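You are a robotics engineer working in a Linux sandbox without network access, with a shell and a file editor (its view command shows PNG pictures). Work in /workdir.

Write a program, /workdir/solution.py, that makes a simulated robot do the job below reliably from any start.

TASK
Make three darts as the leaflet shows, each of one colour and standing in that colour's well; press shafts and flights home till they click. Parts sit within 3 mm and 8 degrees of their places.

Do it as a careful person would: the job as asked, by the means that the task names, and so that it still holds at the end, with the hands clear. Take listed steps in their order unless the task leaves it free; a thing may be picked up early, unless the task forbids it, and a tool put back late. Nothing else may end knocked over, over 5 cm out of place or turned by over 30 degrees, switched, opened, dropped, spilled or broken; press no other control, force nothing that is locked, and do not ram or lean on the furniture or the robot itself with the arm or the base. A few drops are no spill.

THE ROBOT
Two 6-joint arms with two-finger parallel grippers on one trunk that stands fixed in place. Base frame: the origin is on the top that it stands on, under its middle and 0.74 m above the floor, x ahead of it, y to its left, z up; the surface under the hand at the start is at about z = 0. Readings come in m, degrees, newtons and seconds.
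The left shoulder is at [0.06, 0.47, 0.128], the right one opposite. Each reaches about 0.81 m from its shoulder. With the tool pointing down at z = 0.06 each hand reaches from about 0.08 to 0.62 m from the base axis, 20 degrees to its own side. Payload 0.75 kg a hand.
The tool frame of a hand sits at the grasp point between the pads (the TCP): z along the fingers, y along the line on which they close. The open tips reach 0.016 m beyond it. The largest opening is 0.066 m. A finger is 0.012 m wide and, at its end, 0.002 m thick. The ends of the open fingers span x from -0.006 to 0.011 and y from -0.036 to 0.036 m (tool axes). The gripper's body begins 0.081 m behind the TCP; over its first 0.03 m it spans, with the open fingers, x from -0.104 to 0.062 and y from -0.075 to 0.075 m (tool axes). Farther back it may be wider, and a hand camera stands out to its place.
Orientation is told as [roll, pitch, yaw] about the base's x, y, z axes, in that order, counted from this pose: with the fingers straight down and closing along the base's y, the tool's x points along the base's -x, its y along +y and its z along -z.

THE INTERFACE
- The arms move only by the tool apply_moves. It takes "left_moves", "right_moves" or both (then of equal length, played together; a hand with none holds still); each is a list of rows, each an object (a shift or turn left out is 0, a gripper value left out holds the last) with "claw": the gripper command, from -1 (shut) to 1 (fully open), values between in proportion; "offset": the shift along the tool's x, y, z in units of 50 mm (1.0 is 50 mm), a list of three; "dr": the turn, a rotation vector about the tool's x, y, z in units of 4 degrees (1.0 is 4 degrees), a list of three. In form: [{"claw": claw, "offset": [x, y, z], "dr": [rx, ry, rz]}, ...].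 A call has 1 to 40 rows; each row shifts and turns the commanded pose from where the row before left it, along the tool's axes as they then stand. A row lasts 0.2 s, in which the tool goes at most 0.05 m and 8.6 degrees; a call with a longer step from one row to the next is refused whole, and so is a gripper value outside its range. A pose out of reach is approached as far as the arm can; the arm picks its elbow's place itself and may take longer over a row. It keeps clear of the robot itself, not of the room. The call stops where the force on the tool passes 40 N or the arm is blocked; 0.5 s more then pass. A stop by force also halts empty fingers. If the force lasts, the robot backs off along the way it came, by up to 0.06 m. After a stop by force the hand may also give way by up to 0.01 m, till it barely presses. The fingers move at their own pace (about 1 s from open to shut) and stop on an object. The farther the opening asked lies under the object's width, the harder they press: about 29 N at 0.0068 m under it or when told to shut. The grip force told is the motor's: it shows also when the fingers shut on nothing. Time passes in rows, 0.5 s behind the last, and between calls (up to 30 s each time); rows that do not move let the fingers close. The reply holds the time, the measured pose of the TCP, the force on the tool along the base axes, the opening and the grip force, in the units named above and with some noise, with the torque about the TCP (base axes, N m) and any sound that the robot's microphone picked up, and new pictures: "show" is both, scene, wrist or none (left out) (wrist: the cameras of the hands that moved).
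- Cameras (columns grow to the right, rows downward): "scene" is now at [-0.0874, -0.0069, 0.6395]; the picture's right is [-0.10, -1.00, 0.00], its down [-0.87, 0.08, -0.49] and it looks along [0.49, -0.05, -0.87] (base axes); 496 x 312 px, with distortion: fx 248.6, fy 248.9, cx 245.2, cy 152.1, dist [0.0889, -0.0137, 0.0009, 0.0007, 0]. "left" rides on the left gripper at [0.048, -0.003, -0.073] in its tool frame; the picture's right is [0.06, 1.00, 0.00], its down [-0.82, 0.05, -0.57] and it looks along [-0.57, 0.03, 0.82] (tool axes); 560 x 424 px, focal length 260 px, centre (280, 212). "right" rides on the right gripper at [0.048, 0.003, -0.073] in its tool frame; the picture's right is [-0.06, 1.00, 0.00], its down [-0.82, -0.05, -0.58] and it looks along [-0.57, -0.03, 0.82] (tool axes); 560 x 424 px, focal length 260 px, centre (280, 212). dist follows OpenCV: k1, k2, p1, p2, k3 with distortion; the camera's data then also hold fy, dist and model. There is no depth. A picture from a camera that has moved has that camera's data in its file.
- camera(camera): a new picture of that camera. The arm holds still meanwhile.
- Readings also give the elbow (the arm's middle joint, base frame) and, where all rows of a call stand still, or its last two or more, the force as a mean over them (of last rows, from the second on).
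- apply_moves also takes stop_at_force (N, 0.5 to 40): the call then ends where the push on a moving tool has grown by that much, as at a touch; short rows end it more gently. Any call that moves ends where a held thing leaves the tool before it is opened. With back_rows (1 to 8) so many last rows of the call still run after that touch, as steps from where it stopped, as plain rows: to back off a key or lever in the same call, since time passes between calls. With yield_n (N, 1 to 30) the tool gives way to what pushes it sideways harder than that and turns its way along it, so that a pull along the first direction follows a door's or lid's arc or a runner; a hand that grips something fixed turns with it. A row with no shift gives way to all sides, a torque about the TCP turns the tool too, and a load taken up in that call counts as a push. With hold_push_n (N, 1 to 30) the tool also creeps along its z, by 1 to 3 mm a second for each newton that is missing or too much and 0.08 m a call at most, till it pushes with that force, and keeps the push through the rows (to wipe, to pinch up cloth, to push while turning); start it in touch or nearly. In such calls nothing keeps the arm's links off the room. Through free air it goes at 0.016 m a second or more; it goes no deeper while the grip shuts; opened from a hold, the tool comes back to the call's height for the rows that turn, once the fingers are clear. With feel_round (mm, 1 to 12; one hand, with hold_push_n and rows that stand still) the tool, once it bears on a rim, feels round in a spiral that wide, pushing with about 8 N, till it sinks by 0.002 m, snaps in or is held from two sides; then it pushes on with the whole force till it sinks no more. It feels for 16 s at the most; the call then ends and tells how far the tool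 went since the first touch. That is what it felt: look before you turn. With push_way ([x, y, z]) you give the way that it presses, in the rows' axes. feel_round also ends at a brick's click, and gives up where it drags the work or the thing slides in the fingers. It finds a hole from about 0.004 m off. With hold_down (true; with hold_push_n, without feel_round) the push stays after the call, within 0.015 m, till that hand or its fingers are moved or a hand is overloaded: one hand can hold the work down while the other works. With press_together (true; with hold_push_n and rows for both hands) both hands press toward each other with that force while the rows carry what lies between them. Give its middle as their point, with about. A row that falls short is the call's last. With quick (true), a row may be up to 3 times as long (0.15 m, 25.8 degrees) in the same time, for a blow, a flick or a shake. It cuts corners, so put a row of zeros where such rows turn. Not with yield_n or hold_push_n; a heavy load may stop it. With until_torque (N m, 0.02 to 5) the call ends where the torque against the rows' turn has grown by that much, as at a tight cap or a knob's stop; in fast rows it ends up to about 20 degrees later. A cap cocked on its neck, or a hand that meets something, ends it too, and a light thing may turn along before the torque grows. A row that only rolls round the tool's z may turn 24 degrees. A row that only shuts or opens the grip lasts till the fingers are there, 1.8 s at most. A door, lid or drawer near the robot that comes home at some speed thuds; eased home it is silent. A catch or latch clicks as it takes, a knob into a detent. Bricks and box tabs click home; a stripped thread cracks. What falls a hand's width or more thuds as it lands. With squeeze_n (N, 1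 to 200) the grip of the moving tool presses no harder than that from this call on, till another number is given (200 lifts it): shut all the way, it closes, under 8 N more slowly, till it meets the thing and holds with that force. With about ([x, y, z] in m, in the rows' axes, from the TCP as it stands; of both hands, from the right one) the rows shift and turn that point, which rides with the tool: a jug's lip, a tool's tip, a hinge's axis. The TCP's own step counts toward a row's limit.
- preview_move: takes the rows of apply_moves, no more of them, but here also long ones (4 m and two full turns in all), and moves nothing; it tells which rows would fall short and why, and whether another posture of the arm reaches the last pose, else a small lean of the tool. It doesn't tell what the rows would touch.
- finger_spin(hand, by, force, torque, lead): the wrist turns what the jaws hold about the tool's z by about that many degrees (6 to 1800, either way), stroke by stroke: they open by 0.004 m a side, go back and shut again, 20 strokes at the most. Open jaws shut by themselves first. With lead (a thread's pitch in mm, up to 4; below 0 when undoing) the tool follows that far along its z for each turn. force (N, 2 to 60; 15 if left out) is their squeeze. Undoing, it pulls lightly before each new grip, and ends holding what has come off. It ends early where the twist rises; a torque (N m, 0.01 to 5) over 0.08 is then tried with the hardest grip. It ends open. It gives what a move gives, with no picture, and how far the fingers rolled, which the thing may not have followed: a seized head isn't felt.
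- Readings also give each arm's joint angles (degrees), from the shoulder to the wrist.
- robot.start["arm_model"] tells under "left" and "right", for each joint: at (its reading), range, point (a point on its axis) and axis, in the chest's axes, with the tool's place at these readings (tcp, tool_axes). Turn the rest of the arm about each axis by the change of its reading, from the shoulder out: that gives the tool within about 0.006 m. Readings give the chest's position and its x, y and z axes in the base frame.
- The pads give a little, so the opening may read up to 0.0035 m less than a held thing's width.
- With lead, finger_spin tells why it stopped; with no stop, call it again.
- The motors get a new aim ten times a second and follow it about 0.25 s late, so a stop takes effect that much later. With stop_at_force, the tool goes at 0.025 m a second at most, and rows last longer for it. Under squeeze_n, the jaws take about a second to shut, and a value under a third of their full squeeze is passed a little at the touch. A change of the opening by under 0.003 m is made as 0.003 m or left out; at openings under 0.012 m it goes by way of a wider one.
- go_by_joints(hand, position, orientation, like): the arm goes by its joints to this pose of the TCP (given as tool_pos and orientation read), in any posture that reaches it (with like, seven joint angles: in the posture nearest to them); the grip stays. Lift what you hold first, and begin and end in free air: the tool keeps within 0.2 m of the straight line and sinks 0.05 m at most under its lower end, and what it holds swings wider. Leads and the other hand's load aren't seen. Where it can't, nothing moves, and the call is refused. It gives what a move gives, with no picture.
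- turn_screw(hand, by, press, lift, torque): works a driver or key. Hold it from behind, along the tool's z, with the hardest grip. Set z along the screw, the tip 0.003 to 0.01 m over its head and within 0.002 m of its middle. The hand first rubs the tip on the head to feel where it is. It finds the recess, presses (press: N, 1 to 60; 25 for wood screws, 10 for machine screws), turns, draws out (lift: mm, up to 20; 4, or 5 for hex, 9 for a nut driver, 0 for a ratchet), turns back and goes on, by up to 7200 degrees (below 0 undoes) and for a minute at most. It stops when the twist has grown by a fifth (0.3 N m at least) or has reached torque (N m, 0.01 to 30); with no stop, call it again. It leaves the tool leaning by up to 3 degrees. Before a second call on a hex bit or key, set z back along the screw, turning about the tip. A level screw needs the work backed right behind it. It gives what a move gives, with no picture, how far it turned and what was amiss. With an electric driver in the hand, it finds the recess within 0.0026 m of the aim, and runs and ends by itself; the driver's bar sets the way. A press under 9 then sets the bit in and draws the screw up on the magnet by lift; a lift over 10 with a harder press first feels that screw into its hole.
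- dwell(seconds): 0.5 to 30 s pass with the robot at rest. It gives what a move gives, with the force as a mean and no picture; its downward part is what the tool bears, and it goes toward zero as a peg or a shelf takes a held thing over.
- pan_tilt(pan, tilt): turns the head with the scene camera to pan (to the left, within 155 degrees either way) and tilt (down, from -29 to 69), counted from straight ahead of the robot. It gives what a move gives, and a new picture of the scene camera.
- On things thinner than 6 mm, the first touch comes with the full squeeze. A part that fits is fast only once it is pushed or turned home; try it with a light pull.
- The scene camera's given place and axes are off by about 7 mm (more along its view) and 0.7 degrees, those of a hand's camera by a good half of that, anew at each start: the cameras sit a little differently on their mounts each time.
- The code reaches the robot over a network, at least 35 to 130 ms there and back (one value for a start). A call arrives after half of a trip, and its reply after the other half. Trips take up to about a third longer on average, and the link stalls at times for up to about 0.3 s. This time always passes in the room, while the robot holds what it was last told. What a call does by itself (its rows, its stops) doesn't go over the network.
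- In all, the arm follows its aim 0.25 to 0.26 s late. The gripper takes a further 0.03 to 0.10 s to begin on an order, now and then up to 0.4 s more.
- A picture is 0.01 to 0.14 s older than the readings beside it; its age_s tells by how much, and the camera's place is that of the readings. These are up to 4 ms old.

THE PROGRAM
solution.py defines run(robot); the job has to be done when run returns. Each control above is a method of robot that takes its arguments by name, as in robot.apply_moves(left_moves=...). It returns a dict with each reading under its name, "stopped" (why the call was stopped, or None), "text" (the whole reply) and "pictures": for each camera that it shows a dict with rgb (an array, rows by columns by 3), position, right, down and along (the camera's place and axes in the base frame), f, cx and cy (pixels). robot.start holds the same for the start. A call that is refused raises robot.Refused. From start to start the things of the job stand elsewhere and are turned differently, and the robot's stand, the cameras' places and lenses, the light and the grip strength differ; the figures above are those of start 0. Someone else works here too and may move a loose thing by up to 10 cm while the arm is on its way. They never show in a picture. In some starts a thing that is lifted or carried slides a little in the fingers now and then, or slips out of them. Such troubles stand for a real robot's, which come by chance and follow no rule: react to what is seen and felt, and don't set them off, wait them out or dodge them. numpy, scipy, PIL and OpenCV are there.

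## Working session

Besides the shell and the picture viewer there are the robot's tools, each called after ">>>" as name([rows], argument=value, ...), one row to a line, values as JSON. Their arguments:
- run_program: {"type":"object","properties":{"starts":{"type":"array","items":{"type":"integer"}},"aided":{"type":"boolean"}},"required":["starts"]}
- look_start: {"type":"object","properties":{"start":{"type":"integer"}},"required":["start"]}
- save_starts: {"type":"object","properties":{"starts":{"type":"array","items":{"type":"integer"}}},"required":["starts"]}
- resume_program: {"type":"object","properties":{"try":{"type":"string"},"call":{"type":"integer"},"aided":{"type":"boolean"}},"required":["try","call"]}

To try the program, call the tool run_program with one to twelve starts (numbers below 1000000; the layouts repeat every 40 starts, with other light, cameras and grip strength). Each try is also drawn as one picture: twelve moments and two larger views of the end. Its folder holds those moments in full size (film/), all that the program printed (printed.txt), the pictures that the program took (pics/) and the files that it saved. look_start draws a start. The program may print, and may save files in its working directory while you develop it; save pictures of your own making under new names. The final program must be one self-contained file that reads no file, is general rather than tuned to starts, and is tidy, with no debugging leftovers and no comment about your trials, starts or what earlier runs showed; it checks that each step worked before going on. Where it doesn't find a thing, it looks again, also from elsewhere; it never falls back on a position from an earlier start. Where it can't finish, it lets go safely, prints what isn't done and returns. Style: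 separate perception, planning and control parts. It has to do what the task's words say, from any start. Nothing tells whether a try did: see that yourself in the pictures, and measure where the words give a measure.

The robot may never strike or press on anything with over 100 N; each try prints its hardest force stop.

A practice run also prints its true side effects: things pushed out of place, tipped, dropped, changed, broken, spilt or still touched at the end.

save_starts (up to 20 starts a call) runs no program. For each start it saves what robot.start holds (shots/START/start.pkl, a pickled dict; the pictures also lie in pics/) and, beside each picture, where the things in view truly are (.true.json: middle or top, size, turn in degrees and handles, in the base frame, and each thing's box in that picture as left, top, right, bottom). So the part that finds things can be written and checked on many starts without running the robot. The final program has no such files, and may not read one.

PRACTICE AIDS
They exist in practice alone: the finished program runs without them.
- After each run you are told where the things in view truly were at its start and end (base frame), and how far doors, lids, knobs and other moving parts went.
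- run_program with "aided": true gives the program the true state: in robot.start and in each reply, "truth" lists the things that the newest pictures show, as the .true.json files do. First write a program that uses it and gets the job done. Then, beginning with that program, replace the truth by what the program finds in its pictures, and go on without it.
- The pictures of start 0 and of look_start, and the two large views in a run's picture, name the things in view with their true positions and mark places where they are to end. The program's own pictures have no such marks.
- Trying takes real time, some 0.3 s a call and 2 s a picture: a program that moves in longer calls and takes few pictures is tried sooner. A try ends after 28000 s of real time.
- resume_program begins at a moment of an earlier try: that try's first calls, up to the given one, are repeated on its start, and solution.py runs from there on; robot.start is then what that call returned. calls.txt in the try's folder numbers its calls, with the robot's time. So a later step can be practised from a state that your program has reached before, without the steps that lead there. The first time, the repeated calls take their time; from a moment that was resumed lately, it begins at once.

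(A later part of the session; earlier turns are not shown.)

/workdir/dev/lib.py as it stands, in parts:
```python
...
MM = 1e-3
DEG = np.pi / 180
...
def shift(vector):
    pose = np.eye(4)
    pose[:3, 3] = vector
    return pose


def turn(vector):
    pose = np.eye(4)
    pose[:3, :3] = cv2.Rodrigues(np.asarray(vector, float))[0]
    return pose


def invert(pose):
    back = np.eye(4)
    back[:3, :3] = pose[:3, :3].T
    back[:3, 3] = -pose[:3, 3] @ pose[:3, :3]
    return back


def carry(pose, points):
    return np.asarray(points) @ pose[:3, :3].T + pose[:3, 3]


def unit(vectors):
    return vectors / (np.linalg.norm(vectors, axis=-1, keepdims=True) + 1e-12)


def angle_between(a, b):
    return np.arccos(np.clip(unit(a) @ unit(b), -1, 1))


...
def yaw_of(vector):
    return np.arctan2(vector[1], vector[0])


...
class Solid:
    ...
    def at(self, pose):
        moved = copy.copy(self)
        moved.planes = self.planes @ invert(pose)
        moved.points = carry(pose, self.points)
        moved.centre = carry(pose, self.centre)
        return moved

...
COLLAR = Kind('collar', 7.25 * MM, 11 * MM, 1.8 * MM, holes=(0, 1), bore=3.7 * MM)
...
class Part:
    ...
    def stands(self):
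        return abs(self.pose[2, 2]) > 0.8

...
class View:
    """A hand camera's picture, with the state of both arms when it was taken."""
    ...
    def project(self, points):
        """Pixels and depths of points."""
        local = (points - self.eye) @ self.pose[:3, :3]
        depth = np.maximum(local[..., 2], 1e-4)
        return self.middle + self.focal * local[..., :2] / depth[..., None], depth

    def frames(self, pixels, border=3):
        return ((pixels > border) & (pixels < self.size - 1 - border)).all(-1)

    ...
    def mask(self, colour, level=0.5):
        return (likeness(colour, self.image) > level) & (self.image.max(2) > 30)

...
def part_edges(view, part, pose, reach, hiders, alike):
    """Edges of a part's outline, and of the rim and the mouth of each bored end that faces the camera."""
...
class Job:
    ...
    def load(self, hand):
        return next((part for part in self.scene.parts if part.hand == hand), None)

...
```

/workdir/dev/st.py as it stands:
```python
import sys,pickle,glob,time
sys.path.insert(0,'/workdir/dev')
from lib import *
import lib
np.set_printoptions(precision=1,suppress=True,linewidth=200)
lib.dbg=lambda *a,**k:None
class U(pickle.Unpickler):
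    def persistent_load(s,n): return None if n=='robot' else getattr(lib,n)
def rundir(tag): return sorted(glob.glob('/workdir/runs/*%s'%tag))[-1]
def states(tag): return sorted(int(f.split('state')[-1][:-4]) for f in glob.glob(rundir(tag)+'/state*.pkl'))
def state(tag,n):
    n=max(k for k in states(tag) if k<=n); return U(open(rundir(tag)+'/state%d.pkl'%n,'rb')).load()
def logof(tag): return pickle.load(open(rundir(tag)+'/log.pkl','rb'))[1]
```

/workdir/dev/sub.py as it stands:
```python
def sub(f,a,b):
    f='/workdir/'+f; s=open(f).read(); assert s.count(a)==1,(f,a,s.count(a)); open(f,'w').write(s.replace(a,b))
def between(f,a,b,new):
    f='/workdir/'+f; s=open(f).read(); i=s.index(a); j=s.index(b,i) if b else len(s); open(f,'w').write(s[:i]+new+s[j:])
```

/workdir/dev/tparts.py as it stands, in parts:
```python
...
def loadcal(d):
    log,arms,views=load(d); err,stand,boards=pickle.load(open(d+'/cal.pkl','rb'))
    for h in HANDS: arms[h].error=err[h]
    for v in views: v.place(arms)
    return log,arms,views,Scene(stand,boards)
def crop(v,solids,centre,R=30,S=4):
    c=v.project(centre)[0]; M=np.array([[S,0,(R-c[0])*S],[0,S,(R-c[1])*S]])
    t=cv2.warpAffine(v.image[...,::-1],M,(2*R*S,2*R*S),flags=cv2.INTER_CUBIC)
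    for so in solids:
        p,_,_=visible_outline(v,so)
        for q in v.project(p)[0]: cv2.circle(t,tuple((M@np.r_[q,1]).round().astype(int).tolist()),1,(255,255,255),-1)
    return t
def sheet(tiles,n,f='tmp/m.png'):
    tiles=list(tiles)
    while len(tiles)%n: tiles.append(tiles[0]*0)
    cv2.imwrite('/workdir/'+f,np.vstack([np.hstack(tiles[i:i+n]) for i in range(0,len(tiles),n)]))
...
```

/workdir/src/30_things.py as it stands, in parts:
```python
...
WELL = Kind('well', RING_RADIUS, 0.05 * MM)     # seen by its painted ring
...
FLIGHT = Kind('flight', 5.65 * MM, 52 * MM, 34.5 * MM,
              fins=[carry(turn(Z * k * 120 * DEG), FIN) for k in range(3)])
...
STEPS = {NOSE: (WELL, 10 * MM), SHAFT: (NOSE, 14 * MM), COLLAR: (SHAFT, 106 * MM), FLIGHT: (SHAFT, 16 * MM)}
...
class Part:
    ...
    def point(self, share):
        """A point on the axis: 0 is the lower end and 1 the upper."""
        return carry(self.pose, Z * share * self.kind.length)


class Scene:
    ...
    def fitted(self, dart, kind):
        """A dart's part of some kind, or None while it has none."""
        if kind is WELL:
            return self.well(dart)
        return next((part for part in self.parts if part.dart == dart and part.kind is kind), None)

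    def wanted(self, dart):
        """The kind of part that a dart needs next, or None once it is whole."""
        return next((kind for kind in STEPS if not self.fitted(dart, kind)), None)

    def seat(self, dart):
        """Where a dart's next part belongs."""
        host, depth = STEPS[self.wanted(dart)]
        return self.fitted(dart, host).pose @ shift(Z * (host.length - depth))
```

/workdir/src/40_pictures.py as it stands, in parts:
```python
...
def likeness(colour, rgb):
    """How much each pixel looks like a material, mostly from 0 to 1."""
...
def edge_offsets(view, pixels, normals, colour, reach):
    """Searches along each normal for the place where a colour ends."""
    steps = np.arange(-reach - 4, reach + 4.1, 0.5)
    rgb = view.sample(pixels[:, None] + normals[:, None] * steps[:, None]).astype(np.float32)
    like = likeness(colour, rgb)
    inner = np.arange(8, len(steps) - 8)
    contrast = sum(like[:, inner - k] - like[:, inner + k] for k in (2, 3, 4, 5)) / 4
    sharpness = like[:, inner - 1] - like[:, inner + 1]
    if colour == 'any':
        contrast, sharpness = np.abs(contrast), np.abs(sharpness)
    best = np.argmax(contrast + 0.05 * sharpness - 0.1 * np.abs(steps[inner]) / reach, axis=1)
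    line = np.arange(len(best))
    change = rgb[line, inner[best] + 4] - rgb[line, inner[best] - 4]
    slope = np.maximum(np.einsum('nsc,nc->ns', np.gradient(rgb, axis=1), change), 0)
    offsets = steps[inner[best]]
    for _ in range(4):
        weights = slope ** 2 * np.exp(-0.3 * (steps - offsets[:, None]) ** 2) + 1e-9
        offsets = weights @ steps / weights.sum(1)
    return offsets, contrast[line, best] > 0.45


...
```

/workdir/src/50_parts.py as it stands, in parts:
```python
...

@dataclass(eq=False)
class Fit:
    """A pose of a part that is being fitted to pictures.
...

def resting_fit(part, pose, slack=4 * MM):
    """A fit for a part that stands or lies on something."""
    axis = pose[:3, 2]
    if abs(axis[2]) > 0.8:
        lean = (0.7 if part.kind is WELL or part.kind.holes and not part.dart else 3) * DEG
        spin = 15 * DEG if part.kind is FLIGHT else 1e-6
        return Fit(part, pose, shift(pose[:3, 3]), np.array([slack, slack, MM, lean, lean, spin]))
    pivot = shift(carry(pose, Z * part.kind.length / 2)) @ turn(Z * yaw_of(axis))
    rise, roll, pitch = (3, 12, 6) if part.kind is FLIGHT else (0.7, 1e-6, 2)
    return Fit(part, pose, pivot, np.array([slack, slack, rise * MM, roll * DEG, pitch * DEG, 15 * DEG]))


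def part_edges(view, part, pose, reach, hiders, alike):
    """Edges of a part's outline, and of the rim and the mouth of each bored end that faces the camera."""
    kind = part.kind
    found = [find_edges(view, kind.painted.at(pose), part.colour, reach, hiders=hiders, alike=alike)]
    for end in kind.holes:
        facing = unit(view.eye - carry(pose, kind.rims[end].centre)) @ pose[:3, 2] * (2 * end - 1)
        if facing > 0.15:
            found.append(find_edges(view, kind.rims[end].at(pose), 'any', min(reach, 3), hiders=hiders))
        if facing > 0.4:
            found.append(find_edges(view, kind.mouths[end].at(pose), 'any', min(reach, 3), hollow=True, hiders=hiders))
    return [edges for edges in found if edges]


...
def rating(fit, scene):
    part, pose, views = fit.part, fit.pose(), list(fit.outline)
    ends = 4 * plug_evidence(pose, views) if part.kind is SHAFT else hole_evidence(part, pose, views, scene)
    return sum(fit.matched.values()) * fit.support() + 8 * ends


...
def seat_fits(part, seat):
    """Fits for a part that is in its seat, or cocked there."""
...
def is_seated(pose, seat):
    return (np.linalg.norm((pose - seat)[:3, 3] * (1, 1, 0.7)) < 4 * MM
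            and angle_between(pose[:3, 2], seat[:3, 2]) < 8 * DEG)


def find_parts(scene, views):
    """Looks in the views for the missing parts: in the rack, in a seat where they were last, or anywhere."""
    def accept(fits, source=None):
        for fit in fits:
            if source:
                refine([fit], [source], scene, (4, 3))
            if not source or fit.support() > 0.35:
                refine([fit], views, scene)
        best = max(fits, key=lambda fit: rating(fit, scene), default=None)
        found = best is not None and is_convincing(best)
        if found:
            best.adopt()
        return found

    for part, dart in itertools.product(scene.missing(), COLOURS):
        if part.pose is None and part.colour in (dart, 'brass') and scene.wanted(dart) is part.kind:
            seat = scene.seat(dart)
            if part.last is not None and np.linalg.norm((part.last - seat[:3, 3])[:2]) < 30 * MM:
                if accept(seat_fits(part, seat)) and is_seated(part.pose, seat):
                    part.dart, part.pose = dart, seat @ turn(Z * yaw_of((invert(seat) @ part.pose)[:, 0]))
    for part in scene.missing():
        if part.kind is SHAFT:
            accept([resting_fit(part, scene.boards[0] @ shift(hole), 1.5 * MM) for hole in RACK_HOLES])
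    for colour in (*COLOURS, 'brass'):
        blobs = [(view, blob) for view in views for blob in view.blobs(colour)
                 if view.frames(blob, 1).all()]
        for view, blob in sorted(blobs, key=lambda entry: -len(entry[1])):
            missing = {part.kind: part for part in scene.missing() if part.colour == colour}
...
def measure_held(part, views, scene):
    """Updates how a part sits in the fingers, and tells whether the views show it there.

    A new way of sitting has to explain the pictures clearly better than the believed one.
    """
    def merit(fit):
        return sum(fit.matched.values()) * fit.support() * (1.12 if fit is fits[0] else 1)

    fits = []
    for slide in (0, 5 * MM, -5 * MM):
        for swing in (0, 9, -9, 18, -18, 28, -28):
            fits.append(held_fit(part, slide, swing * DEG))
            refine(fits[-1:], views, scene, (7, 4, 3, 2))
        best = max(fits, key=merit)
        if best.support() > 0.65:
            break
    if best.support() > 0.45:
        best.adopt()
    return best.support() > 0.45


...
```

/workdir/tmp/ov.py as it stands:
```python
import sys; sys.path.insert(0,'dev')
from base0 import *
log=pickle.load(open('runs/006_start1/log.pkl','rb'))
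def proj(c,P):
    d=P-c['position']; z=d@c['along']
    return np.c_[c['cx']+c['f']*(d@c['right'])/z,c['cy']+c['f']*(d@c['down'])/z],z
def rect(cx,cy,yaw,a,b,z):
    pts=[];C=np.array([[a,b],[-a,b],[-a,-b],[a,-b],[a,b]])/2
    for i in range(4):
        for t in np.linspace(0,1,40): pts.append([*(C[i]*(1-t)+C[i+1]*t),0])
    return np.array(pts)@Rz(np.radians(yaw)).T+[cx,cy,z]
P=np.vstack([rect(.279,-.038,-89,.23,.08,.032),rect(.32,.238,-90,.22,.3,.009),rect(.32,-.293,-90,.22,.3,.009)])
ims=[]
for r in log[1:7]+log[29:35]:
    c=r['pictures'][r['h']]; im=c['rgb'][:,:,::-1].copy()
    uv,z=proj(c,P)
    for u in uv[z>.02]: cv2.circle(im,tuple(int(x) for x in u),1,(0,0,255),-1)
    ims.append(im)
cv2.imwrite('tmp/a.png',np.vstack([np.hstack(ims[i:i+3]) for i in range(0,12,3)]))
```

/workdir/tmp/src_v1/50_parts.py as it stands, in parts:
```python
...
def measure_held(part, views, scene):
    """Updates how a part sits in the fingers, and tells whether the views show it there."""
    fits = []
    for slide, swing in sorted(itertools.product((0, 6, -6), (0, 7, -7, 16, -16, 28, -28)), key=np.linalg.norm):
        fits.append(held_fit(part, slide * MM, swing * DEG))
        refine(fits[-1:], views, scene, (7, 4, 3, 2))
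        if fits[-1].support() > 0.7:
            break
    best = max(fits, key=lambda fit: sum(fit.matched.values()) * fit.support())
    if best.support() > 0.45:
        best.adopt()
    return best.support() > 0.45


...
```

```bash
cd /workdir; cat src/80_job.py
```

```text
# =============================================================================
# The job
# =============================================================================

ATTEMPTS = 8        # at each step of each dart


def partner(hand):
    return HANDS[1 - HANDS.index(hand)]


def fills(part, opening):
    """Whether shut fingers with this opening have the part between them."""
    return -4.5 * MM < opening - 2 * part.kind.radius < 2 * MM


class Job:
    def __init__(self, robot):
        self.rig = Rig(robot)
        self.arms = self.rig.arms
        self.scene = None

    # ---- getting about ----

    def load(self, hand):
        return next((part for part in self.scene.parts if part.hand == hand), None)

    def carried(self, part):
        return self.rig.tool(part.hand) @ part.held

    def free_hands(self, point):
        """The empty hands, the nearer to a point first."""
        return sorted((hand for hand in HANDS if not self.load(hand)),
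                      key=lambda hand: np.linalg.norm(self.arms[hand].shoulder - point))

    def obstacles(self, hand):
        """Everything that a hand has to keep clear of, the other arm and its load included."""
        solids = self.scene.things() + self.scene.tops() + self.rig.solids(partner(hand))
        if load := self.load(partner(hand)):
            solids.append(load.kind.solid.at(self.carried(load)))
        return solids

    def make_room(self, hand, postures):
        """Sends the other hand home if it is in the way of these postures."""
        solids = [solid for joints in postures for solid in self.arms[hand].solids(joints, FULL_OPENING)]
        if least_gap(solids, self.rig.solids(partner(hand)), 30 * MM) < 30 * MM:
            self.go_home(partner(hand))

    def go_home(self, hand):
        self.travel(hand, home_joints(self.arms[hand]), alone=True)

    def travel(self, hand, joints, opening=None, alone=False):
        """Takes a hand to a posture. Unless it is to manage alone, the other hand makes way if need be."""
        rig, load = self.rig, self.load(hand)
        widest = max(rig.opening(hand), opening or 0)
        route = plan_route(self.arms[hand], rig.joints[hand], joints, widest, self.obstacles(hand),
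                           load and load.kind.solid.at(load.held))
        if route and rig.reaches(hand, route):
            dbg('  travel', hand, len(route), joints / DEG)
            rig.follow(hand, route, opening)
        elif alone or self.load(partner(hand)):
            raise NoWay(f'the {hand} hand finds no clear way')
        else:
            self.go_home(partner(hand))
            self.travel(hand, joints, opening, alone=True)

    # ---- looking ----

    def survey(self):
        """Photographs the table from above, calibrates the arms and finds everything."""
        rig, views = self.rig, []
        rig.follow('right', [home_joints(self.arms['right'])])
        for hand in HANDS:
            for joints in survey_joints(self.arms[hand]):
                if rig.reaches(hand, [joints]):
                    rig.follow(hand, [joints])
                    views += rig.look(hand)
        rig.balance(views)
        self.scene = calibrate(self.arms, views)
        find_parts(self.scene, views)

    def review(self):
        """Photographs the table again with the empty hands, and finds what has moved."""
        scene, views = self.scene, []
        for hand in self.free_hands(0 * Z):
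            arm = self.arms[hand]
            for joints in survey_joints(arm):
                if least_gap(arm.solids(joints, FULL_OPENING), self.obstacles(hand), 30 * MM) >= 30 * MM:
                    with contextlib.suppress(NoWay):
                        self.travel(hand, joints, FULL_OPENING)
                        views += self.rig.look(hand)
        for part in scene.others():
            loose = not part.dart or part.kind is NOSE and scene.wanted(part.dart) is SHAFT
            if views and loose and confirm(part, views, scene) is False:
                dbg('  review: gone', part)
                part.lose(part.point(0.5))
        find_parts(scene, views)

    def aim_camera(self, hand, marks, wish, subject=None, reserved=(), shunned=()):
        """Takes an empty hand to where it sees the marks; tells whether there was such a place."""
        scene, shunned = self.scene, list(shunned)
        hiders = scene.things(subject) + scene.tops(sunk=MM) + self.rig.solids(partner(hand))
        for _ in range(4):
            joints = plan_view(self.arms[hand], self.rig.joints[hand], marks, wish,
                               self.obstacles(hand) + list(reserved), hiders, shunned)
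            if joints is None:
                break
            with contextlib.suppress(NoWay):
                self.travel(hand, joints, FULL_OPENING, alone=True)
                return True
            shunned.append(joints)
        return False

    def look_at(self, point, radius, wish, subject=None):
        """Views of a place from the nearest empty hand that can see it; none if neither can."""
        for hand in self.free_hands(point):
            if self.aim_camera(hand, point + circle(radius, 0, 8), wish, subject):
                return self.rig.look(hand)
        return []

    def search(self, part, spots):
        """Looks at spots on the table, each from several sides, until a missing part is found."""
        for spot in spots:
            spot, views = np.r_[spot[:2], self.scene.floor(spot) + 25 * MM], []
            for dip in (65, 40, 40):
                if part.pose is None:
                    views += self.look_at(spot, 30 * MM, fresh_side(spot, views, dip * DEG, 0.24))
                    find_parts(self.scene, views)
                    dbg('  search', part, spot / MM, len(views), part.pose is not None and part.point(0.5) / MM, part.dart)

    def inspect(self, part):
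        """Takes a close look along a lying part, to be sure of how it lies and which end is which."""
        point, views = part.point(0.5), part.views
        views = views + self.look_at(point, 10 * MM, end_on(part.pose[:3, 2]), part)
        part.lose(point)
        find_parts(self.scene, views)
        dbg('  inspect', part, part.pose is not None and part.pose[:3, 2], watch=(part, None, views[-1:]) if part.pose is not None else None)
        if part.pose is None:
            raise Setback(f'the {part} is not where it was')

    # ---- taking and leaving ----

    def pick(self, part, transfer):
        rig, hand, planned = self.rig, transfer.hand, part.pose
        station = Station(self.arms[hand], transfer.tool, LIFT, 2 * part.kind.radius, transfer.opening)
        self.make_room(hand, station.postures)
        self.travel(hand, station.postures[1], transfer.opening)
        if not confirm(part, rig.look(hand), self.scene):
            part.lose(part.point(0.5))
            raise Setback(f'the {part} is not where it was')
        correction = part.pose @ invert(planned)
        tool = correction @ transfer.tool
        dbg('  pick correction', (tool - transfer.tool)[:3, 3] / MM, twist_of(correction)[3:] / DEG)
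        rig.glide(hand, tool @ shift(-Z * 12 * MM))
        rig.settle(hand, tool, Z * TIP, -tool[:3, 2] * 8 * MM, 1.2 * MM)
        held = invert(rig.tool(hand)) @ correction @ transfer.pose
        part.lose(part.point(0.5))
        opening = rig.grip(hand, 0)
        dbg('  grip', opening / MM, rig.reply[hand + '_grip_force'])
        if not fills(part, opening):
            rig.grip(hand, transfer.opening)
            raise Setback(f'the fingers missed the {part}')
        part.hand, part.held = hand, squared(part.kind, held)
        rig.glide(hand, shift(Z * LIFT) @ rig.tool(hand))

    def hover(self, part, goal):
        """Takes a carried part above its goal and returns the Station there."""
        _, station = plan_place(self.scene, self.arms[part.hand], part, part.held, goal)
        if station is None:
            raise Setback(f'the {part} cannot be put in place as it is held')
        self.make_room(part.hand, station.postures)
        self.travel(part.hand, station.postures[-1])
        return station

    def let_go(self, part):
        """Takes the push off, opens the fingers and draws them back. The part is then to be looked for."""
        rig, hand, point = self.rig, part.hand, self.carried(part)[:3, 3]
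        rig.relax(hand)
        rig.grip(hand, 2 * part.kind.radius + FINGER_ROOM)
        part.lose(point)
        rig.glide(hand, rig.tool(hand) @ shift(-Z * STAND_OFF))

    def set_down(self, part, goal):
        """Leaves a carried part on a spare spot."""
        rig, hand = self.rig, part.hand
        station = self.hover(part, goal)
        rig.glide(hand, shift(Z * 8 * MM) @ station.tool)
        rig.settle(hand, station.tool, part.held[:3, 3], Z * 6 * MM, 2 * MM)
        self.let_go(part)

    # ---- fitting ----

    def aligned(self, part, goal, height):
        """The tool pose that holds a carried part in line with its target, some way above the mouth."""
        mouth = goal.target.pose @ shift(Z * (goal.target.kind.length + height))
        spin = yaw_of((invert(mouth) @ self.carried(part))[:, 0])
        return mouth @ turn(Z * spin) @ invert(part.held)

    def depth(self, part, goal):
        """How far a carried part's lower end is past the mouth."""
        dbg('   in', (self.carried(part)[:3, 3] - goal.target.point(1)) / MM, self.rig.reply[part.hand + '_contact_force'], self.rig.reply.get('heard'))
        return (goal.target.point(1) - self.carried(part)[:3, 3]) @ goal.target.pose[:3, 2]

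    def watch(self, part, goal, station, across, shunned):
        """Aims the empty hand's camera at a carried part and its mouth, at right angles to a direction."""
        target = goal.target
        reserved = [solid for joints in station.postures for solid in self.arms[part.hand].solids(joints, 0.03)]
        marks = np.vstack([carry(self.carried(part), cylinder(part.kind.radius, 0, 8 * MM, 6)),
                           carry(target.pose, circle(target.kind.radius, target.kind.length, 12))])
        self.aim_camera(partner(part.hand), marks, side_on(across), target, reserved, shunned)

    def line_up(self, part, goal, shunned):
        """Brings a carried part just above its mouth by what both cameras see, and returns the Station.

        The watching hand keeps away from the `shunned` postures, and adds its own to them.
        """
        rig, hand, watcher, target = self.rig, part.hand, partner(part.hand), goal.target
        for _ in range(3):
            station, believed = self.hover(part, goal), part.held
            self.watch(part, goal, station, np.cross(rig.tool(hand)[:3, 1], Z), shunned)
            views = rig.look(hand, watcher)
            if not measure_held(part, views, self.scene):
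                raise Setback(f'the {part} is not seen in the fingers')
            if angle_between(part.held[:3, 2], believed[:3, 2]) < 6 * DEG:
                break
        alignment, height, moves = Alignment(part, target, self.scene), HOVER, 0
        for _ in range(7):
            variances, directions = np.linalg.eigh(alignment.add(views))
            offset = self.carried(part)[:3, 3] - target.point(1)
            lean = angle_between(self.carried(part)[:3, 2], target.pose[:3, 2])
            dbg('  line up', offset / MM, 'lean %.1f' % (lean / DEG), 'sd', np.sqrt(variances) / MM, watch=(part, target, views))
            if height < HOVER and variances[1] > (0.5 * MM) ** 2 and moves < 2:
                moves += 1
                shunned.append(rig.joints[watcher])
                self.watch(part, goal, station, directions[:, 1], shunned)
            elif height < HOVER and np.linalg.norm(offset[:2]) < 0.8 * MM and lean < 2.5 * DEG:
                break
            else:
                height = 4 * MM if lean < 5 * DEG else HOVER
                rig.settle(hand, self.aligned(part, goal, height), part.held[:3, 3], Z * 8 * MM,
                           np.array([0.55, 0.55, 2]) * MM)
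            views = rig.look(hand, watcher)
        shunned.append(rig.joints[watcher])
        return station

    def lower(self, part, goal, drop):
        """Lowers a lined-up part by `drop` past the mouth, or until it meets resistance; returns its depth."""
        rig, hand, axis = self.rig, part.hand, goal.target.pose[:3, 2]
        start, free = rig.tool(hand), rig.lift_force(hand)
        first = depth = self.depth(part, goal)
        aim = MM
        while aim < drop + 6 * MM and (depth < drop - 2 * MM or part.kind is not COLLAR):
            aim += np.clip(min(depth, (drop - depth) / 1.5), 3 * MM, 20 * MM)
            rig.glide(hand, shift(-axis * (aim - first)) @ start, step=max(2.5 * MM, depth / 5), freedom=0)
            depth = self.depth(part, goal)
            expected = goal.pressed or depth > drop - 4 * MM
            if rig.lift_force(hand) > free + (3.5 if expected else 6) or aim > depth + 7 * MM:
                break
        return depth

    def press(self, part, goal):
        """Pushes a part along its axis, ever harder while it is in its socket; tells whether it clicked."""
        rig, hand, axis = self.rig, part.hand, goal.target.pose[:3, 2]
        line, clicks = self.aligned(part, goal, 0), rig.clicks
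        depth = self.depth(part, goal)
        for push in range(1, 11):
            rig.push(hand, shift(-axis * depth) @ line, -3 * axis)
            depth = self.depth(part, goal)
            astray = np.linalg.norm((shift(axis * depth) @ rig.tool(hand) - line)[:3, 3])
            jammed = push > 1 and depth < 4 * MM
            if rig.clicks > clicks or jammed or depth > goal.depth + 6 * MM or astray > 7 * MM:
                break
        return rig.clicks > clicks

    def insert(self, part, dart):
        """Puts a carried part in its place on a dart, and makes sure that it is there."""
        rig, scene, hand, shunned = self.rig, self.scene, part.hand, []
        for _ in range(4):
            goal = goal_for(scene, dart)
            station = self.line_up(part, goal, shunned)
            _save(self, part, goal, station)
            drop = goal.depth - (station.tool @ part.held - goal.poses[0])[2, 3]
            depth = self.lower(part, goal, min(drop, goal.depth))
            clicked = goal.pressed and self.press(part, goal)
            if clicked or self.depth(part, goal) > min(0.6 * goal.depth, 15 * MM):
                break
            dbg('  JAM', part)
            self.withdraw(hand)
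        else:
            raise Setback(f'the {part} does not go in')
        seated = scene.seat(dart)
        seated = seated @ turn(Z * yaw_of((invert(seated) @ self.carried(part))[:, 0]))
        self.let_go(part)
        if clicked:
            part.pose, part.dart = seated, dart
        else:
            views = rig.look(hand, partner(hand))
            find_parts(scene, views)
            self.search(part, [seated[:3, 3]])
            dbg('  placed', part, part.dart, 'NOCLICK' * goal.pressed, watch=(part, goal.target, views))
        if scene.wanted(dart) is part.kind:
            raise Setback(f'the {part} did not end in its place')

    # ---- the steps ----

    def fetch(self, kind, dart):
        """Picks up a dart's next part, by way of a spare spot if it lies awkwardly, and returns it."""
        scene, goal = self.scene, goal_for(self.scene, dart)
        choice = [part for part in scene.parts
                  if part.kind is kind and not part.dart and part.colour in (dart, 'brass')]
        for _ in range(3):
            for part in choice:
                if part.pose is not None and not part.stands() and kind is not FLIGHT and not part.inspected:
                    self.inspect(part)
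                    part.inspected = True
            plans = [(plan_transfer(scene, self.arms, part, goal), part)
                     for part in choice if part.pose is not None]
            if not plans:
                raise Setback(f'the {choice[0]} is not found')
            transfer, part = min(plans, key=lambda plan: plan[0].cost if plan[0] else np.inf)
            detour = (transfer is None or transfer.cost > 9) and plan_detour(scene, self.arms, part, goal)
            if detour:
                dbg(part, 'DETOUR', transfer and transfer.cost)
                self.pick(part, detour[0])
                self.set_down(part, detour[1])
                self.search(part, [part.last])
            elif transfer:
                dbg(part, 'by', transfer.hand, 'cost %.1f' % transfer.cost, 'tilt', angle_between(transfer.tool[:3, 2], -transfer.pose[:3, 2]) / DEG)
                self.pick(part, transfer)
                return part
        raise Setback(f'no hand can take the {choice[0]} to its place')

    def withdraw(self, hand):
        """Draws a hand away from what it may touch: back if it is empty, up with its load."""
        rig, load = self.rig, self.load(hand)
        rig.relax(hand)
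        if load and not fills(load, rig.opening(hand)):
            load.lose(self.carried(load)[:3, 3])
            print(f'The {load} has slipped out of the fingers.')
            load = None
        if load:
            solid = load.kind.solid.at(self.carried(load))
            tops = [other.point(1)[2] for other in self.scene.others() if other.solid().gap(solid, 5 * MM) < 5 * MM]
            move = Z * (max(tops + [solid.points[:, 2].min()]) + 15 * MM - solid.points[:, 2].min())
        elif least_gap(rig.solids(hand), self.obstacles(hand), 15 * MM) < 15 * MM:
            move = -rig.tool(hand)[:3, 2] * STAND_OFF
        else:
            return
        with contextlib.suppress(NoWay):
            rig.glide(hand, shift(move) @ rig.tool(hand))

    def unload(self, hand):
        """Leaves what a hand carries on a clear spot."""
        if part := self.load(hand):
            goal = plan_set_down(self.scene, self.arms[hand], part, self.rig.tool(hand))
            if goal is None:
                raise Setback(f'there is no place to leave the {part}')
            self.set_down(part, goal)

    def recover(self, failures):
        """Gets clear after a setback and looks at how things now are."""
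        scene = self.scene
        for hand in HANDS:
            self.withdraw(hand)
            if failures % 3 == 0:
                self.unload(hand)
        lost = scene.missing()
        for part in lost:
            if part.last is not None:
                self.search(part, [part.last])
        if not lost or scene.missing():
            self.review()
        for part in scene.missing() if failures > 1 else ():
            self.search(part, search_spots(scene.stand[:3, 3] if part.last is None else part.last))

    def assemble(self):
        """Takes the leaflet's steps in order, each for all three darts."""
        scene, failures, troubled = self.scene, Counter(), 0
        while steps := [(kind, dart) for kind in STEPS for dart in COLOURS[::-1]
                        if scene.wanted(dart) is kind and failures[kind, dart] < ATTEMPTS]:
            kind, dart = steps[0]
            try:
                if troubled:
                    troubled, count = 0, troubled
                    self.recover(count)
                    continue
                _save(self)
                for hand in HANDS:
                    if (load := self.load(hand)) and (load.kind is not kind or load.colour not in (dart, 'brass')):
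                        self.unload(hand)
                self.insert(self.load('left') or self.load('right') or self.fetch(kind, dart), dart)
            except Setback as setback:
                print(f'Setback with the {dart} dart: {setback}.')
                dbg('SETBACK', dart, kind.name, setback)
                failures[kind, dart] += 1
                troubled = failures[kind, dart]

    def finish(self):
        """Takes the hands clear, empty."""
        for hand in HANDS:
            for action in (self.unload, self.go_home):
                try:
                    action(hand)
                except Setback as setback:
                    print(f'Setback at the end: {setback}.')


def run(robot):
    job = Job(robot)
    job.survey()
    job.assemble()
    job.finish()
    for dart in COLOURS:
        if kind := job.scene.wanted(dart):
            print(f'Not done: the {dart} dart still needs its {kind.name}.')
```

```bash
cd /workdir; cat dev/ov.py; cat dev/tplan.py; ls runs | tail -8; cat > tmp/g.py <<'E'
from st import *
L=logof('026_start6'); 
for n in (631,636,639):
    name,k,r=L[n-1]
    job=state('026_start6',n)[0]
    for h,p in r.get('pictures',{}).items():
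        v=View(r,h,job.arms,job.rig.gains[h])
        for t in r['truth']:
            if 'collar' in t['name']:
                c=np.array(t['centre']); px,d=v.project(c+Z*5.5*MM)
                if v.frames(px) and d<0.3:
                    x,y=px.round().astype(int); print(n,h,c/MM,d,job.rig.gains[h].round(2).tolist())
                    print(' raw',p['rgb'][y,x-16:x+17:3].tolist()); print(' bal',v.image[y,x-16:x+17:3].tolist())
E
PYTHONPATH=dev python tmp/g.py
```

```text
# usage: ov.py run R S cols call:hand ...  crops centred on the carrying hand's fingertips (carrier = h2 or own)
import sys,pickle,glob,cv2,numpy as np
sys.path.insert(0,'/workdir/dev')
from lib import *
d=sorted(glob.glob('/workdir/runs/*%s'%sys.argv[1]))[-1]; R=int(sys.argv[2]); S=int(sys.argv[3]); cols=int(sys.argv[4])
start,log=pickle.load(open(d+'/log.pkl','rb')); T=[]
import types
class U(pickle.Unpickler):
    def persistent_load(s,n): return None if n=='robot' else globals()[n]
job=U(open(sorted(glob.glob(d+'/state*.pkl'))[0],'rb')).load()[0]
H={'l':'left','r':'right'}
for a in sys.argv[5:]:
    n,h,c=a.split(':'); v=View(log[int(n)-1][2],H[h],job.arms,job.rig.gains[H[h]]); im=log[int(n)-1][2]['pictures'][H[h]]['rgb'][...,::-1]
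    p=carry(v.tools[H[c]],Z*TIP) if c in H else np.array(c.split(','),float)*MM
    c=v.project(p)[0]
    M=np.array([[S,0,(R-c[0])*S],[0,S,(R-c[1])*S]],float); t=cv2.warpAffine(np.ascontiguousarray(im),M,(2*R*S,2*R*S),flags=cv2.INTER_CUBIC)
    cv2.putText(t,'%s %s'%(n,h),(2,14),0,0.5,(0,255,255),1); T.append(t)
T+=[T[0]*0]*(-len(T)%cols); cv2.imwrite('/workdir/tmp/a.png',np.vstack([np.hstack(T[i:i+cols]) for i in range(0,len(T),cols)]))
from tparts import *
import cProfile,pstats
def goal_for(sc,kind,c):
    if kind is NOSE: return Goal([sc.well(c).pose@shift(-Z*0.01)@s for s in SPINS],10*MM,sc.well(c))
    n=sc.fitted(c,NOSE)
    if kind is SHAFT: return Goal([n.pose@shift(Z*13*MM)@s for s in SPINS],15*MM,n,True)
    sh=sc.fitted(c,SHAFT)
    if kind is COLLAR: return Goal([n.pose@shift(Z*28.5*MM)@s for s in SPINS],105*MM,sh,slides=(0,0.018,0.036))
    return Goal([sh.pose@shift(Z*105*MM)@s for s in SPINS],15*MM,sh,True)
def main():
  for d in sys.argv[1:]:
    log,arms,views,sc=loadcal(d)
    for p,pose in zip(sc.parts,pickle.load(open(d+'/parts.pkl','rb'))): p.pose=pose
    print(d[-8:],end=' '); t=time.time()
    for kind in (NOSE,SHAFT,COLLAR,FLIGHT):
        for c in COLOURS[::-1]:
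            p=[p for p in sc.parts if p.kind is kind and p.colour in (c,'brass') and not p.dart][0]
            g=goal_for(sc,kind,c); tr=plan_transfer(sc,arms,p,g)
            tag=c[0]+kind.name[0].upper()+('' if p.stands() else '_')
            if tr is None or tr.cost>9:
                de=plan_detour(sc,arms,p,g); tag+='[%s>D%s]'%(tr and round(tr.cost),de and '%.1f'%de[0].cost)
                if de: p.pose=de[1].poses[0]; tr=plan_transfer(sc,arms,p,g)
            if tr:
                h=invert(tr.tool)@tr.pose; print('%s %s%.0f c%.1f|'%(tag,tr.hand[0],np.arctan2(-h[0,2],-h[2,2])/DEG,tr.cost),end=' ')
            else: print(tag,'NONE|',end=' ')
            p.pose=g.poses[0]; p.dart=c
    print('%.0fs'%(time.time()-t))
if __name__=='__main__': main()
022_start7
023_start7
024_start7
025_start7
026_start0
026_start2
026_start3
026_start6Traceback (most recent call last):
  File "/workdir/tmp/g.py", line 1, in <module>
    from st import *
  File "/workdir/dev/st.py", line 3, in <module>
    from lib import *
  File "/workdir/dev/lib.py", line 19, in <module>
    import cv2
ModuleNotFoundError: No module named 'cv2'
```

```bash
cd /workdir; cat > dev/py <<'E'
#!/bin/bash
PYTHONPATH=/workdir/dev:$PYTHONPATH exec python "$@"
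E
chmod +x dev/py; cat dev/tparts.py; cat > tmp/g.py <<'E'
from st import *
for tag in ('026_start0','026_start2','026_start3','026_start6','025_start7'):
    try: L=logof(tag); job=state(tag,99999)[0]
    except Exception as e: print(tag,e); continue
    out=[]
    for name,k,r in L:
        for h,p in r.get('pictures',{}).items():
            v=View(r,h,job.arms,job.rig.gains[h]); m=v.mask('wood')&~v.mask('brass')&~v.mask('red')
            if m.sum()>5000: out.append(np.percentile(v.image[m][:,0],[50,95]))
    out=np.array(out); print(tag,len(out),np.percentile(out[:,0],[10,50,90,100]),np.percentile(out[:,1],[10,50,90,100]))
E
dev/py tmp/g.py
```

```text
from tcal import *
def loadcal(d):
    log,arms,views=load(d); err,stand,boards=pickle.load(open(d+'/cal.pkl','rb'))
    for h in HANDS: arms[h].error=err[h]
    for v in views: v.place(arms)
    return log,arms,views,Scene(stand,boards)
def crop(v,solids,centre,R=30,S=4):
    c=v.project(centre)[0]; M=np.array([[S,0,(R-c[0])*S],[0,S,(R-c[1])*S]])
    t=cv2.warpAffine(v.image[...,::-1],M,(2*R*S,2*R*S),flags=cv2.INTER_CUBIC)
    for so in solids:
        p,_,_=visible_outline(v,so)
        for q in v.project(p)[0]: cv2.circle(t,tuple((M@np.r_[q,1]).round().astype(int).tolist()),1,(255,255,255),-1)
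    return t
def sheet(tiles,n,f='tmp/m.png'):
    tiles=list(tiles)
    while len(tiles)%n: tiles.append(tiles[0]*0)
    cv2.imwrite('/workdir/'+f,np.vstack([np.hstack(tiles[i:i+n]) for i in range(0,len(tiles),n)]))
if __name__=='__main__':
  for d in sys.argv[1:]:
    log,arms,views,sc=loadcal(d); t=time.time(); find_parts(sc,views); t=time.time()-t
    T={}
    for r in log:
        for x in r['truth']: T[(x['name'],tuple(np.round(x['centre'],2)))]=x
    G=[P[:2,3]-[x for x in T.values() if x['name']==n][0]['centre'][:2] for P,n in zip([sc.stand]+sc.boards,('dart stand','shaft board','flight board'))]
    pos=np.array([P[:2,3] for P in [sc.stand]+sc.boards])
    print(d[-8:],'%.1fs'%t,end=' ')
    for p in sc.parts:
        if p.pose is None: print('\n  MISSING',p); continue
        s=p.solid(); c=[x for x in T.values() if p.kind.name in x['name'] and p.colour in x['name']]
        e=min((s.centre-x['centre'] for x in c),key=np.linalg.norm) if p.kind is not FLIGHT else min((p.point(0.5)-x['centre'] for x in c),key=np.linalg.norm)
        w=1/np.linalg.norm(pos-s.centre[:2],axis=1)**2; e[:2]-=w@G/w.sum()
        f=resting_fit(p,p.pose); refine([f],p.views,sc,(2,))
        print('%s%s%s %.1f/%.0f%%'%(p.colour[0],p.kind.name[0].upper(),'' if p.stands() else '_',np.linalg.norm(e)*1000,100*f.support())+(' h%.1f'%hole_evidence(p,p.pose,p.views,sc) if p.kind.holes else ''),end='| ')
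    print()
    pickle.dump([p.pose for p in sc.parts],open(d+'/parts.pkl','wb'))
026_start0 160 [156.9 193.5 213.  229. ] [197. 217. 230. 246.]
026_start2 261 [171. 198. 217. 235.] [203. 218. 232. 249.]
026_start3 294 [164.3 197.  216.  236. ] [204.  219.5 233.  255. ]
026_start6 218 [168.4 202.5 224.6 243. ] [205.7 223.  241.  255. ]
025_start7 max() iterable argument is empty
```

```bash
cd /workdir; cp -r src tmp/src_v2; cat > tmp/e.py <<'E'
from sub import *
f='src/40_pictures.py'
sub(f,'''    like = likeness(colour, rgb)
    inner = np.arange(8, len(steps) - 8)
    contrast = sum(like[:, inner - k] - like[:, inner + k] for k in (2, 3, 4, 5)) / 4
    sharpness = like[:, inner - 1] - like[:, inner + 1]
    if colour == 'any':
        contrast, sharpness = np.abs(contrast), np.abs(sharpness)
''','''    like = likeness(colour, rgb)
    looks = np.array({'any': [like, -like],
                      'brass': [like, 0.7 * likeness('wood', rgb)]      # glare makes it pale
                      }.get(colour, [like]))
    inner = np.arange(8, len(steps) - 8)
    contrast = sum(looks[..., inner - k] - looks[..., inner + k] for k in (2, 3, 4, 5)).max(0) / 4
    sharpness = (looks[..., inner - 1] - looks[..., inner + 1]).max(0)
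''')
f='src/50_parts.py'
between(f,'def resting_fit(','def part_edges','''def levelled(kind, pose):
    """The pose turned about the part's middle until its axis is plumb or level, if it nearly is."""
    axis, middle = pose[:3, 2], shift(carry(pose, Z * kind.length / 2))
    true = unit(axis * (Z if abs(axis[2]) > 0.8 else X + Y))
    if angle_between(axis, true) > 10 * DEG:
        return pose
    return middle @ turn(np.cross(axis, true)) @ invert(middle) @ pose


def resting_fit(part, pose, slack=4 * MM):
    """A fit for a part that stands or lies on something."""
    if part.kind.holes:
        pose = levelled(part.kind, pose)
    axis = pose[:3, 2]
    if abs(axis[2]) > 0.8:
        lean = (0.7 if part.kind is WELL or part.kind.holes and not part.dart else 3) * DEG
        spin = 15 * DEG if part.kind is FLIGHT else 1e-6
        return Fit(part, pose, shift(pose[:3, 3]), np.array([slack, slack, MM, lean, lean, spin]))
    pivot = shift(carry(pose, Z * part.kind.length / 2)) @ turn(Z * yaw_of(axis))
    rise, roll, pitch = (3, 12, 6) if part.kind is FLIGHT else (0.7, 1e-6, 2)
    return Fit(part, pose, pivot, np.array([slack, slack, rise * MM, roll * DEG, pitch * DEG, 15 * DEG]))


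''')
sub(f,'''    def accept(fits, source=None):
''','''    def accept(fits, source=None, expected=None):
''')
sub(f,'''        best = max(fits, key=lambda fit: rating(fit, scene), default=None)
''','''        best = max(fits, key=lambda fit: rating(fit, scene) * (FAVOUR if fit is expected else 1), default=None)
''')
sub(f,'''                if accept(seat_fits(part, seat)) and is_seated(part.pose, seat):
''','''                fits = seat_fits(part, seat)
                if accept(fits, expected=fits[0]) and is_seated(part.pose, seat):
''')
sub(f,'''    """Updates how a part sits in the fingers, and tells whether the views show it there.

    A new way of sitting has to explain the pictures clearly better than the believed one.
    """
''','''    """Updates how a part sits in the fingers, and tells whether the views show it there."""
''')
sub(f,"(1.12 if fit is fits[0] else 1)","(FAVOUR if fit is fits[0] else 1)")
sub(f,'''@dataclass(eq=False)
class Fit:''','''FAVOUR = 1.2        # another pose has to explain the pictures this much better than the expected one


@dataclass(eq=False)
class Fit:''')
f='src/30_things.py'
sub(f,'''        """Where a dart's next part belongs."""
        host, depth = STEPS[self.wanted(dart)]
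        return self.fitted(dart, host).pose @ shift(Z * (host.length - depth))
''','''        """Where a dart's next part belongs: upright, under the mouth of what takes it."""
        host, depth = STEPS[self.wanted(dart)]
        return shift(self.fitted(dart, host).point(1) - Z * depth)
''')
E
dev/py tmp/e.py; dev/build.sh; cd dev; time python tparts.py ../runs/015_start{0,2,3,5,6,7,8,9,10,11}
```

```text
5_start0 5.3s rN 0.8/74% h2.6| bN 3.0/77% h4.9| gN 1.8/68% h5.1| rS 1.4/95%| bS 2.0/97%| gS 1.5/98%| bC 1.7/60% h4.0| bC_ 1.8/73% h0.0| bC 2.7/60% h4.1| rF_ 4.0/80%| bF_ 4.1/90%| gF_ 4.4/90%| 
5_start2 4.9s rN 1.2/77% h2.7| bN_ 0.7/84% h-0.1| gN 0.6/73% h2.3| rS 0.8/93%| bS 0.8/95%| gS 0.9/89%| bC 2.6/60% h1.8| bC 1.9/61% h2.4| bC 1.6/59% h3.9| rF_ 3.3/90%| bF_ 3.3/92%| gF_ 2.4/89%| 
5_start3 4.7s rN 1.8/73% h2.7| bN 0.8/80% h4.7| gN_ 1.3/86% h0.0| rS 1.5/93%| bS 0.9/95%| gS 1.4/93%| bC_ 1.8/83% h0.0| bC_ 0.3/74% h1.0| bC 2.0/62% h3.9| rF_ 3.7/72%| bF_ 3.2/94%| gF_ 3.7/90%| 
5_start5 4.9s rN 1.6/81% h3.2| bN 0.8/75% h4.0| gN 0.9/71% h4.2| rS 1.5/87%| bS 1.2/93%| gS 1.3/92%| bC_ 1.9/73% h0.0| bC 2.5/65% h2.2| bC 1.3/57% h3.0| rF_ 3.6/79%| bF_ 2.9/90%| gF_ 3.7/87%| 
5_start6 5.0s rN 1.9/80% h5.3| bN_ 1.4/97% h0.9| gN 1.9/79% h1.9| rS 1.3/90%| bS 1.1/97%| gS 1.0/98%| bC_ 1.6/81% h0.0| bC 0.9/64% h2.6| bC 2.4/65% h2.5| rF_ 3.6/89%| bF_ 3.8/90%| gF_ 3.8/87%| 
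5_start7 4.9s rN 0.6/76% h3.9| bN 1.1/85% h5.3| gN 2.2/71% h2.1| rS 1.4/92%| bS 1.3/95%| gS 1.3/91%| bC_ 1.7/83% h0.5| bC 1.8/68% h3.1| bC_ 0.8/72% h0.4| rF_ 2.8/86%| bF_ 3.7/84%| gF_ 2.5/88%| 
5_start8 5.3s rN 1.4/75% h1.9| bN 0.7/81% h3.9| gN 0.5/79% h3.6| rS 1.5/94%| bS 1.2/91%| gS 0.9/91%| bC 2.7/64% h2.3| bC 1.3/70% h2.1| bC 2.0/62% h2.1| rF_ 3.7/84%| bF_ 3.7/90%| gF_ 3.0/90%| 
5_start9 5.3s rN 1.2/74% h2.7| bN 1.7/75% h4.8| gN 0.7/81% h1.0| rS 1.3/93%| bS 1.5/93%| gS 1.3/92%| bC_ 1.1/84% h-0.2| bC 2.2/63% h2.3| bC 1.3/60% h3.9| rF_ 2.7/91%| bF_ 3.4/91%| gF_ 4.3/83%| 
_start10 4.3s rN 0.8/79% h3.7| bN 1.4/80% h2.8| gN 0.9/72% h5.0| rS 1.3/93%| bS 0.9/94%| gS 0.9/94%| bC_ 1.9/73% h0.0| bC 1.6/66% h2.8| bC 2.6/62% h2.7| rF_ 3.4/92%| bF_ 3.5/87%| gF_ 3.6/87%| 
_start11 5.7s rN 1.7/74% h2.4| bN_ 0.8/79% h0.8| gN 0.7/72% h2.7| rS 1.9/95%| bS 0.7/95%| gS 1.1/91%| bC 2.3/58% h2.3| bC 1.6/64% h3.1| bC 3.7/64% h4.2| rF_ 3.4/91%| bF_ 3.3/90%| gF_ 5.3/78%| 
real	0m53.214s
user	0m53.186s
sys	0m0.320s
```

```bash
cd /workdir/dev; cat > ../tmp/g.py <<'E'
from tparts import *
tiles=[]
for d in ('0','2','8','11'):
    d='../runs/015_start'+d
    log,arms,views,sc=loadcal(d)
    for p,pose in zip(sc.parts,pickle.load(open(d+'/parts.pkl','rb'))): p.pose=pose
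    p=[p for p in sc.parts if p.kind is COLLAR and p.stands()][0]
    vs=sorted([v for v in views if v.frames(v.project(p.point(.5))[0])],key=lambda v:np.linalg.norm(v.eye-p.point(.5)))[:4]
    print(d[-8:],p.point(0)/MM,[ (np.array(x['centre'])/MM) for x in log[0]['truth'] if 'collar' in x['name']])
    for v in vs:
        E=part_edges(v,p,p.pose,2.5,[],[])
        print('  ',['%.0f %.2f %.1f'%(e.weights.sum(),np.average(e.found,weights=e.weights),np.average(e.offsets,weights=e.weights)) for e in E])
        tiles.append(crop(v,[],p.point(.5),16,6)); tiles.append(crop(v,[COLLAR.painted.at(p.pose),COLLAR.rims[1].at(p.pose),COLLAR.mouths[1].at(p.pose)],p.point(.5),16,6))
sheet(tiles,8)
E
./py ../tmp/g.py
```

```text
5_start0 [ 365.5 -282.8    8.2] [array([ 368., -278.,   15.]), array([ 471., -266.,    7.]), array([ 283., -386.,   15.])]
   []
   []
   ['15 1.00 -0.2', '14 1.00 -3.4', '7 1.00 0.2']
   ['15 1.00 -0.2', '14 1.00 -3.2', '7 1.00 -0.0']
5_start2 [367.7 -85.6  -1.6] [array([ 397., -256.,   15.]), array([372., -83.,   6.]), array([ 191., -311.,   15.])]
   ['17 1.00 -0.8', '12 1.00 -2.1', '6 1.00 0.6']
   []
   ['13 1.00 -1.1', '11 1.00 -1.6', '6 1.00 0.5']
   ['13 1.00 -0.7', '10 1.00 -1.3', '5 1.00 0.2']
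5_start8 [ 346.1 -119.9   -2.1] [array([ 344., -122.,    6.]), array([439., -93.,   6.]), array([ 293., -486.,    6.])]
   ['19 1.00 -0.4', '13 1.00 -2.9', '7 1.00 0.5']
   []
   ['14 1.00 -1.1', '11 1.00 -2.9', '6 1.00 0.2']
   ['19 1.00 -0.4', '15 0.93 -2.5', '8 1.00 0.4']
_start11 [ 188.1 -194.2    7.2] [array([ 437., -359.,   15.]), array([ 296., -388.,   15.])]
   ['18 1.00 -0.1', '17 1.00 -2.4', '9 1.00 -0.2']
   ['16 1.00 -0.9', '13 1.00 -2.4', '7 1.00 0.1']
   []
   ['11 1.00 -0.8', '8 1.00 -2.5', '5 1.00 0.3']
```

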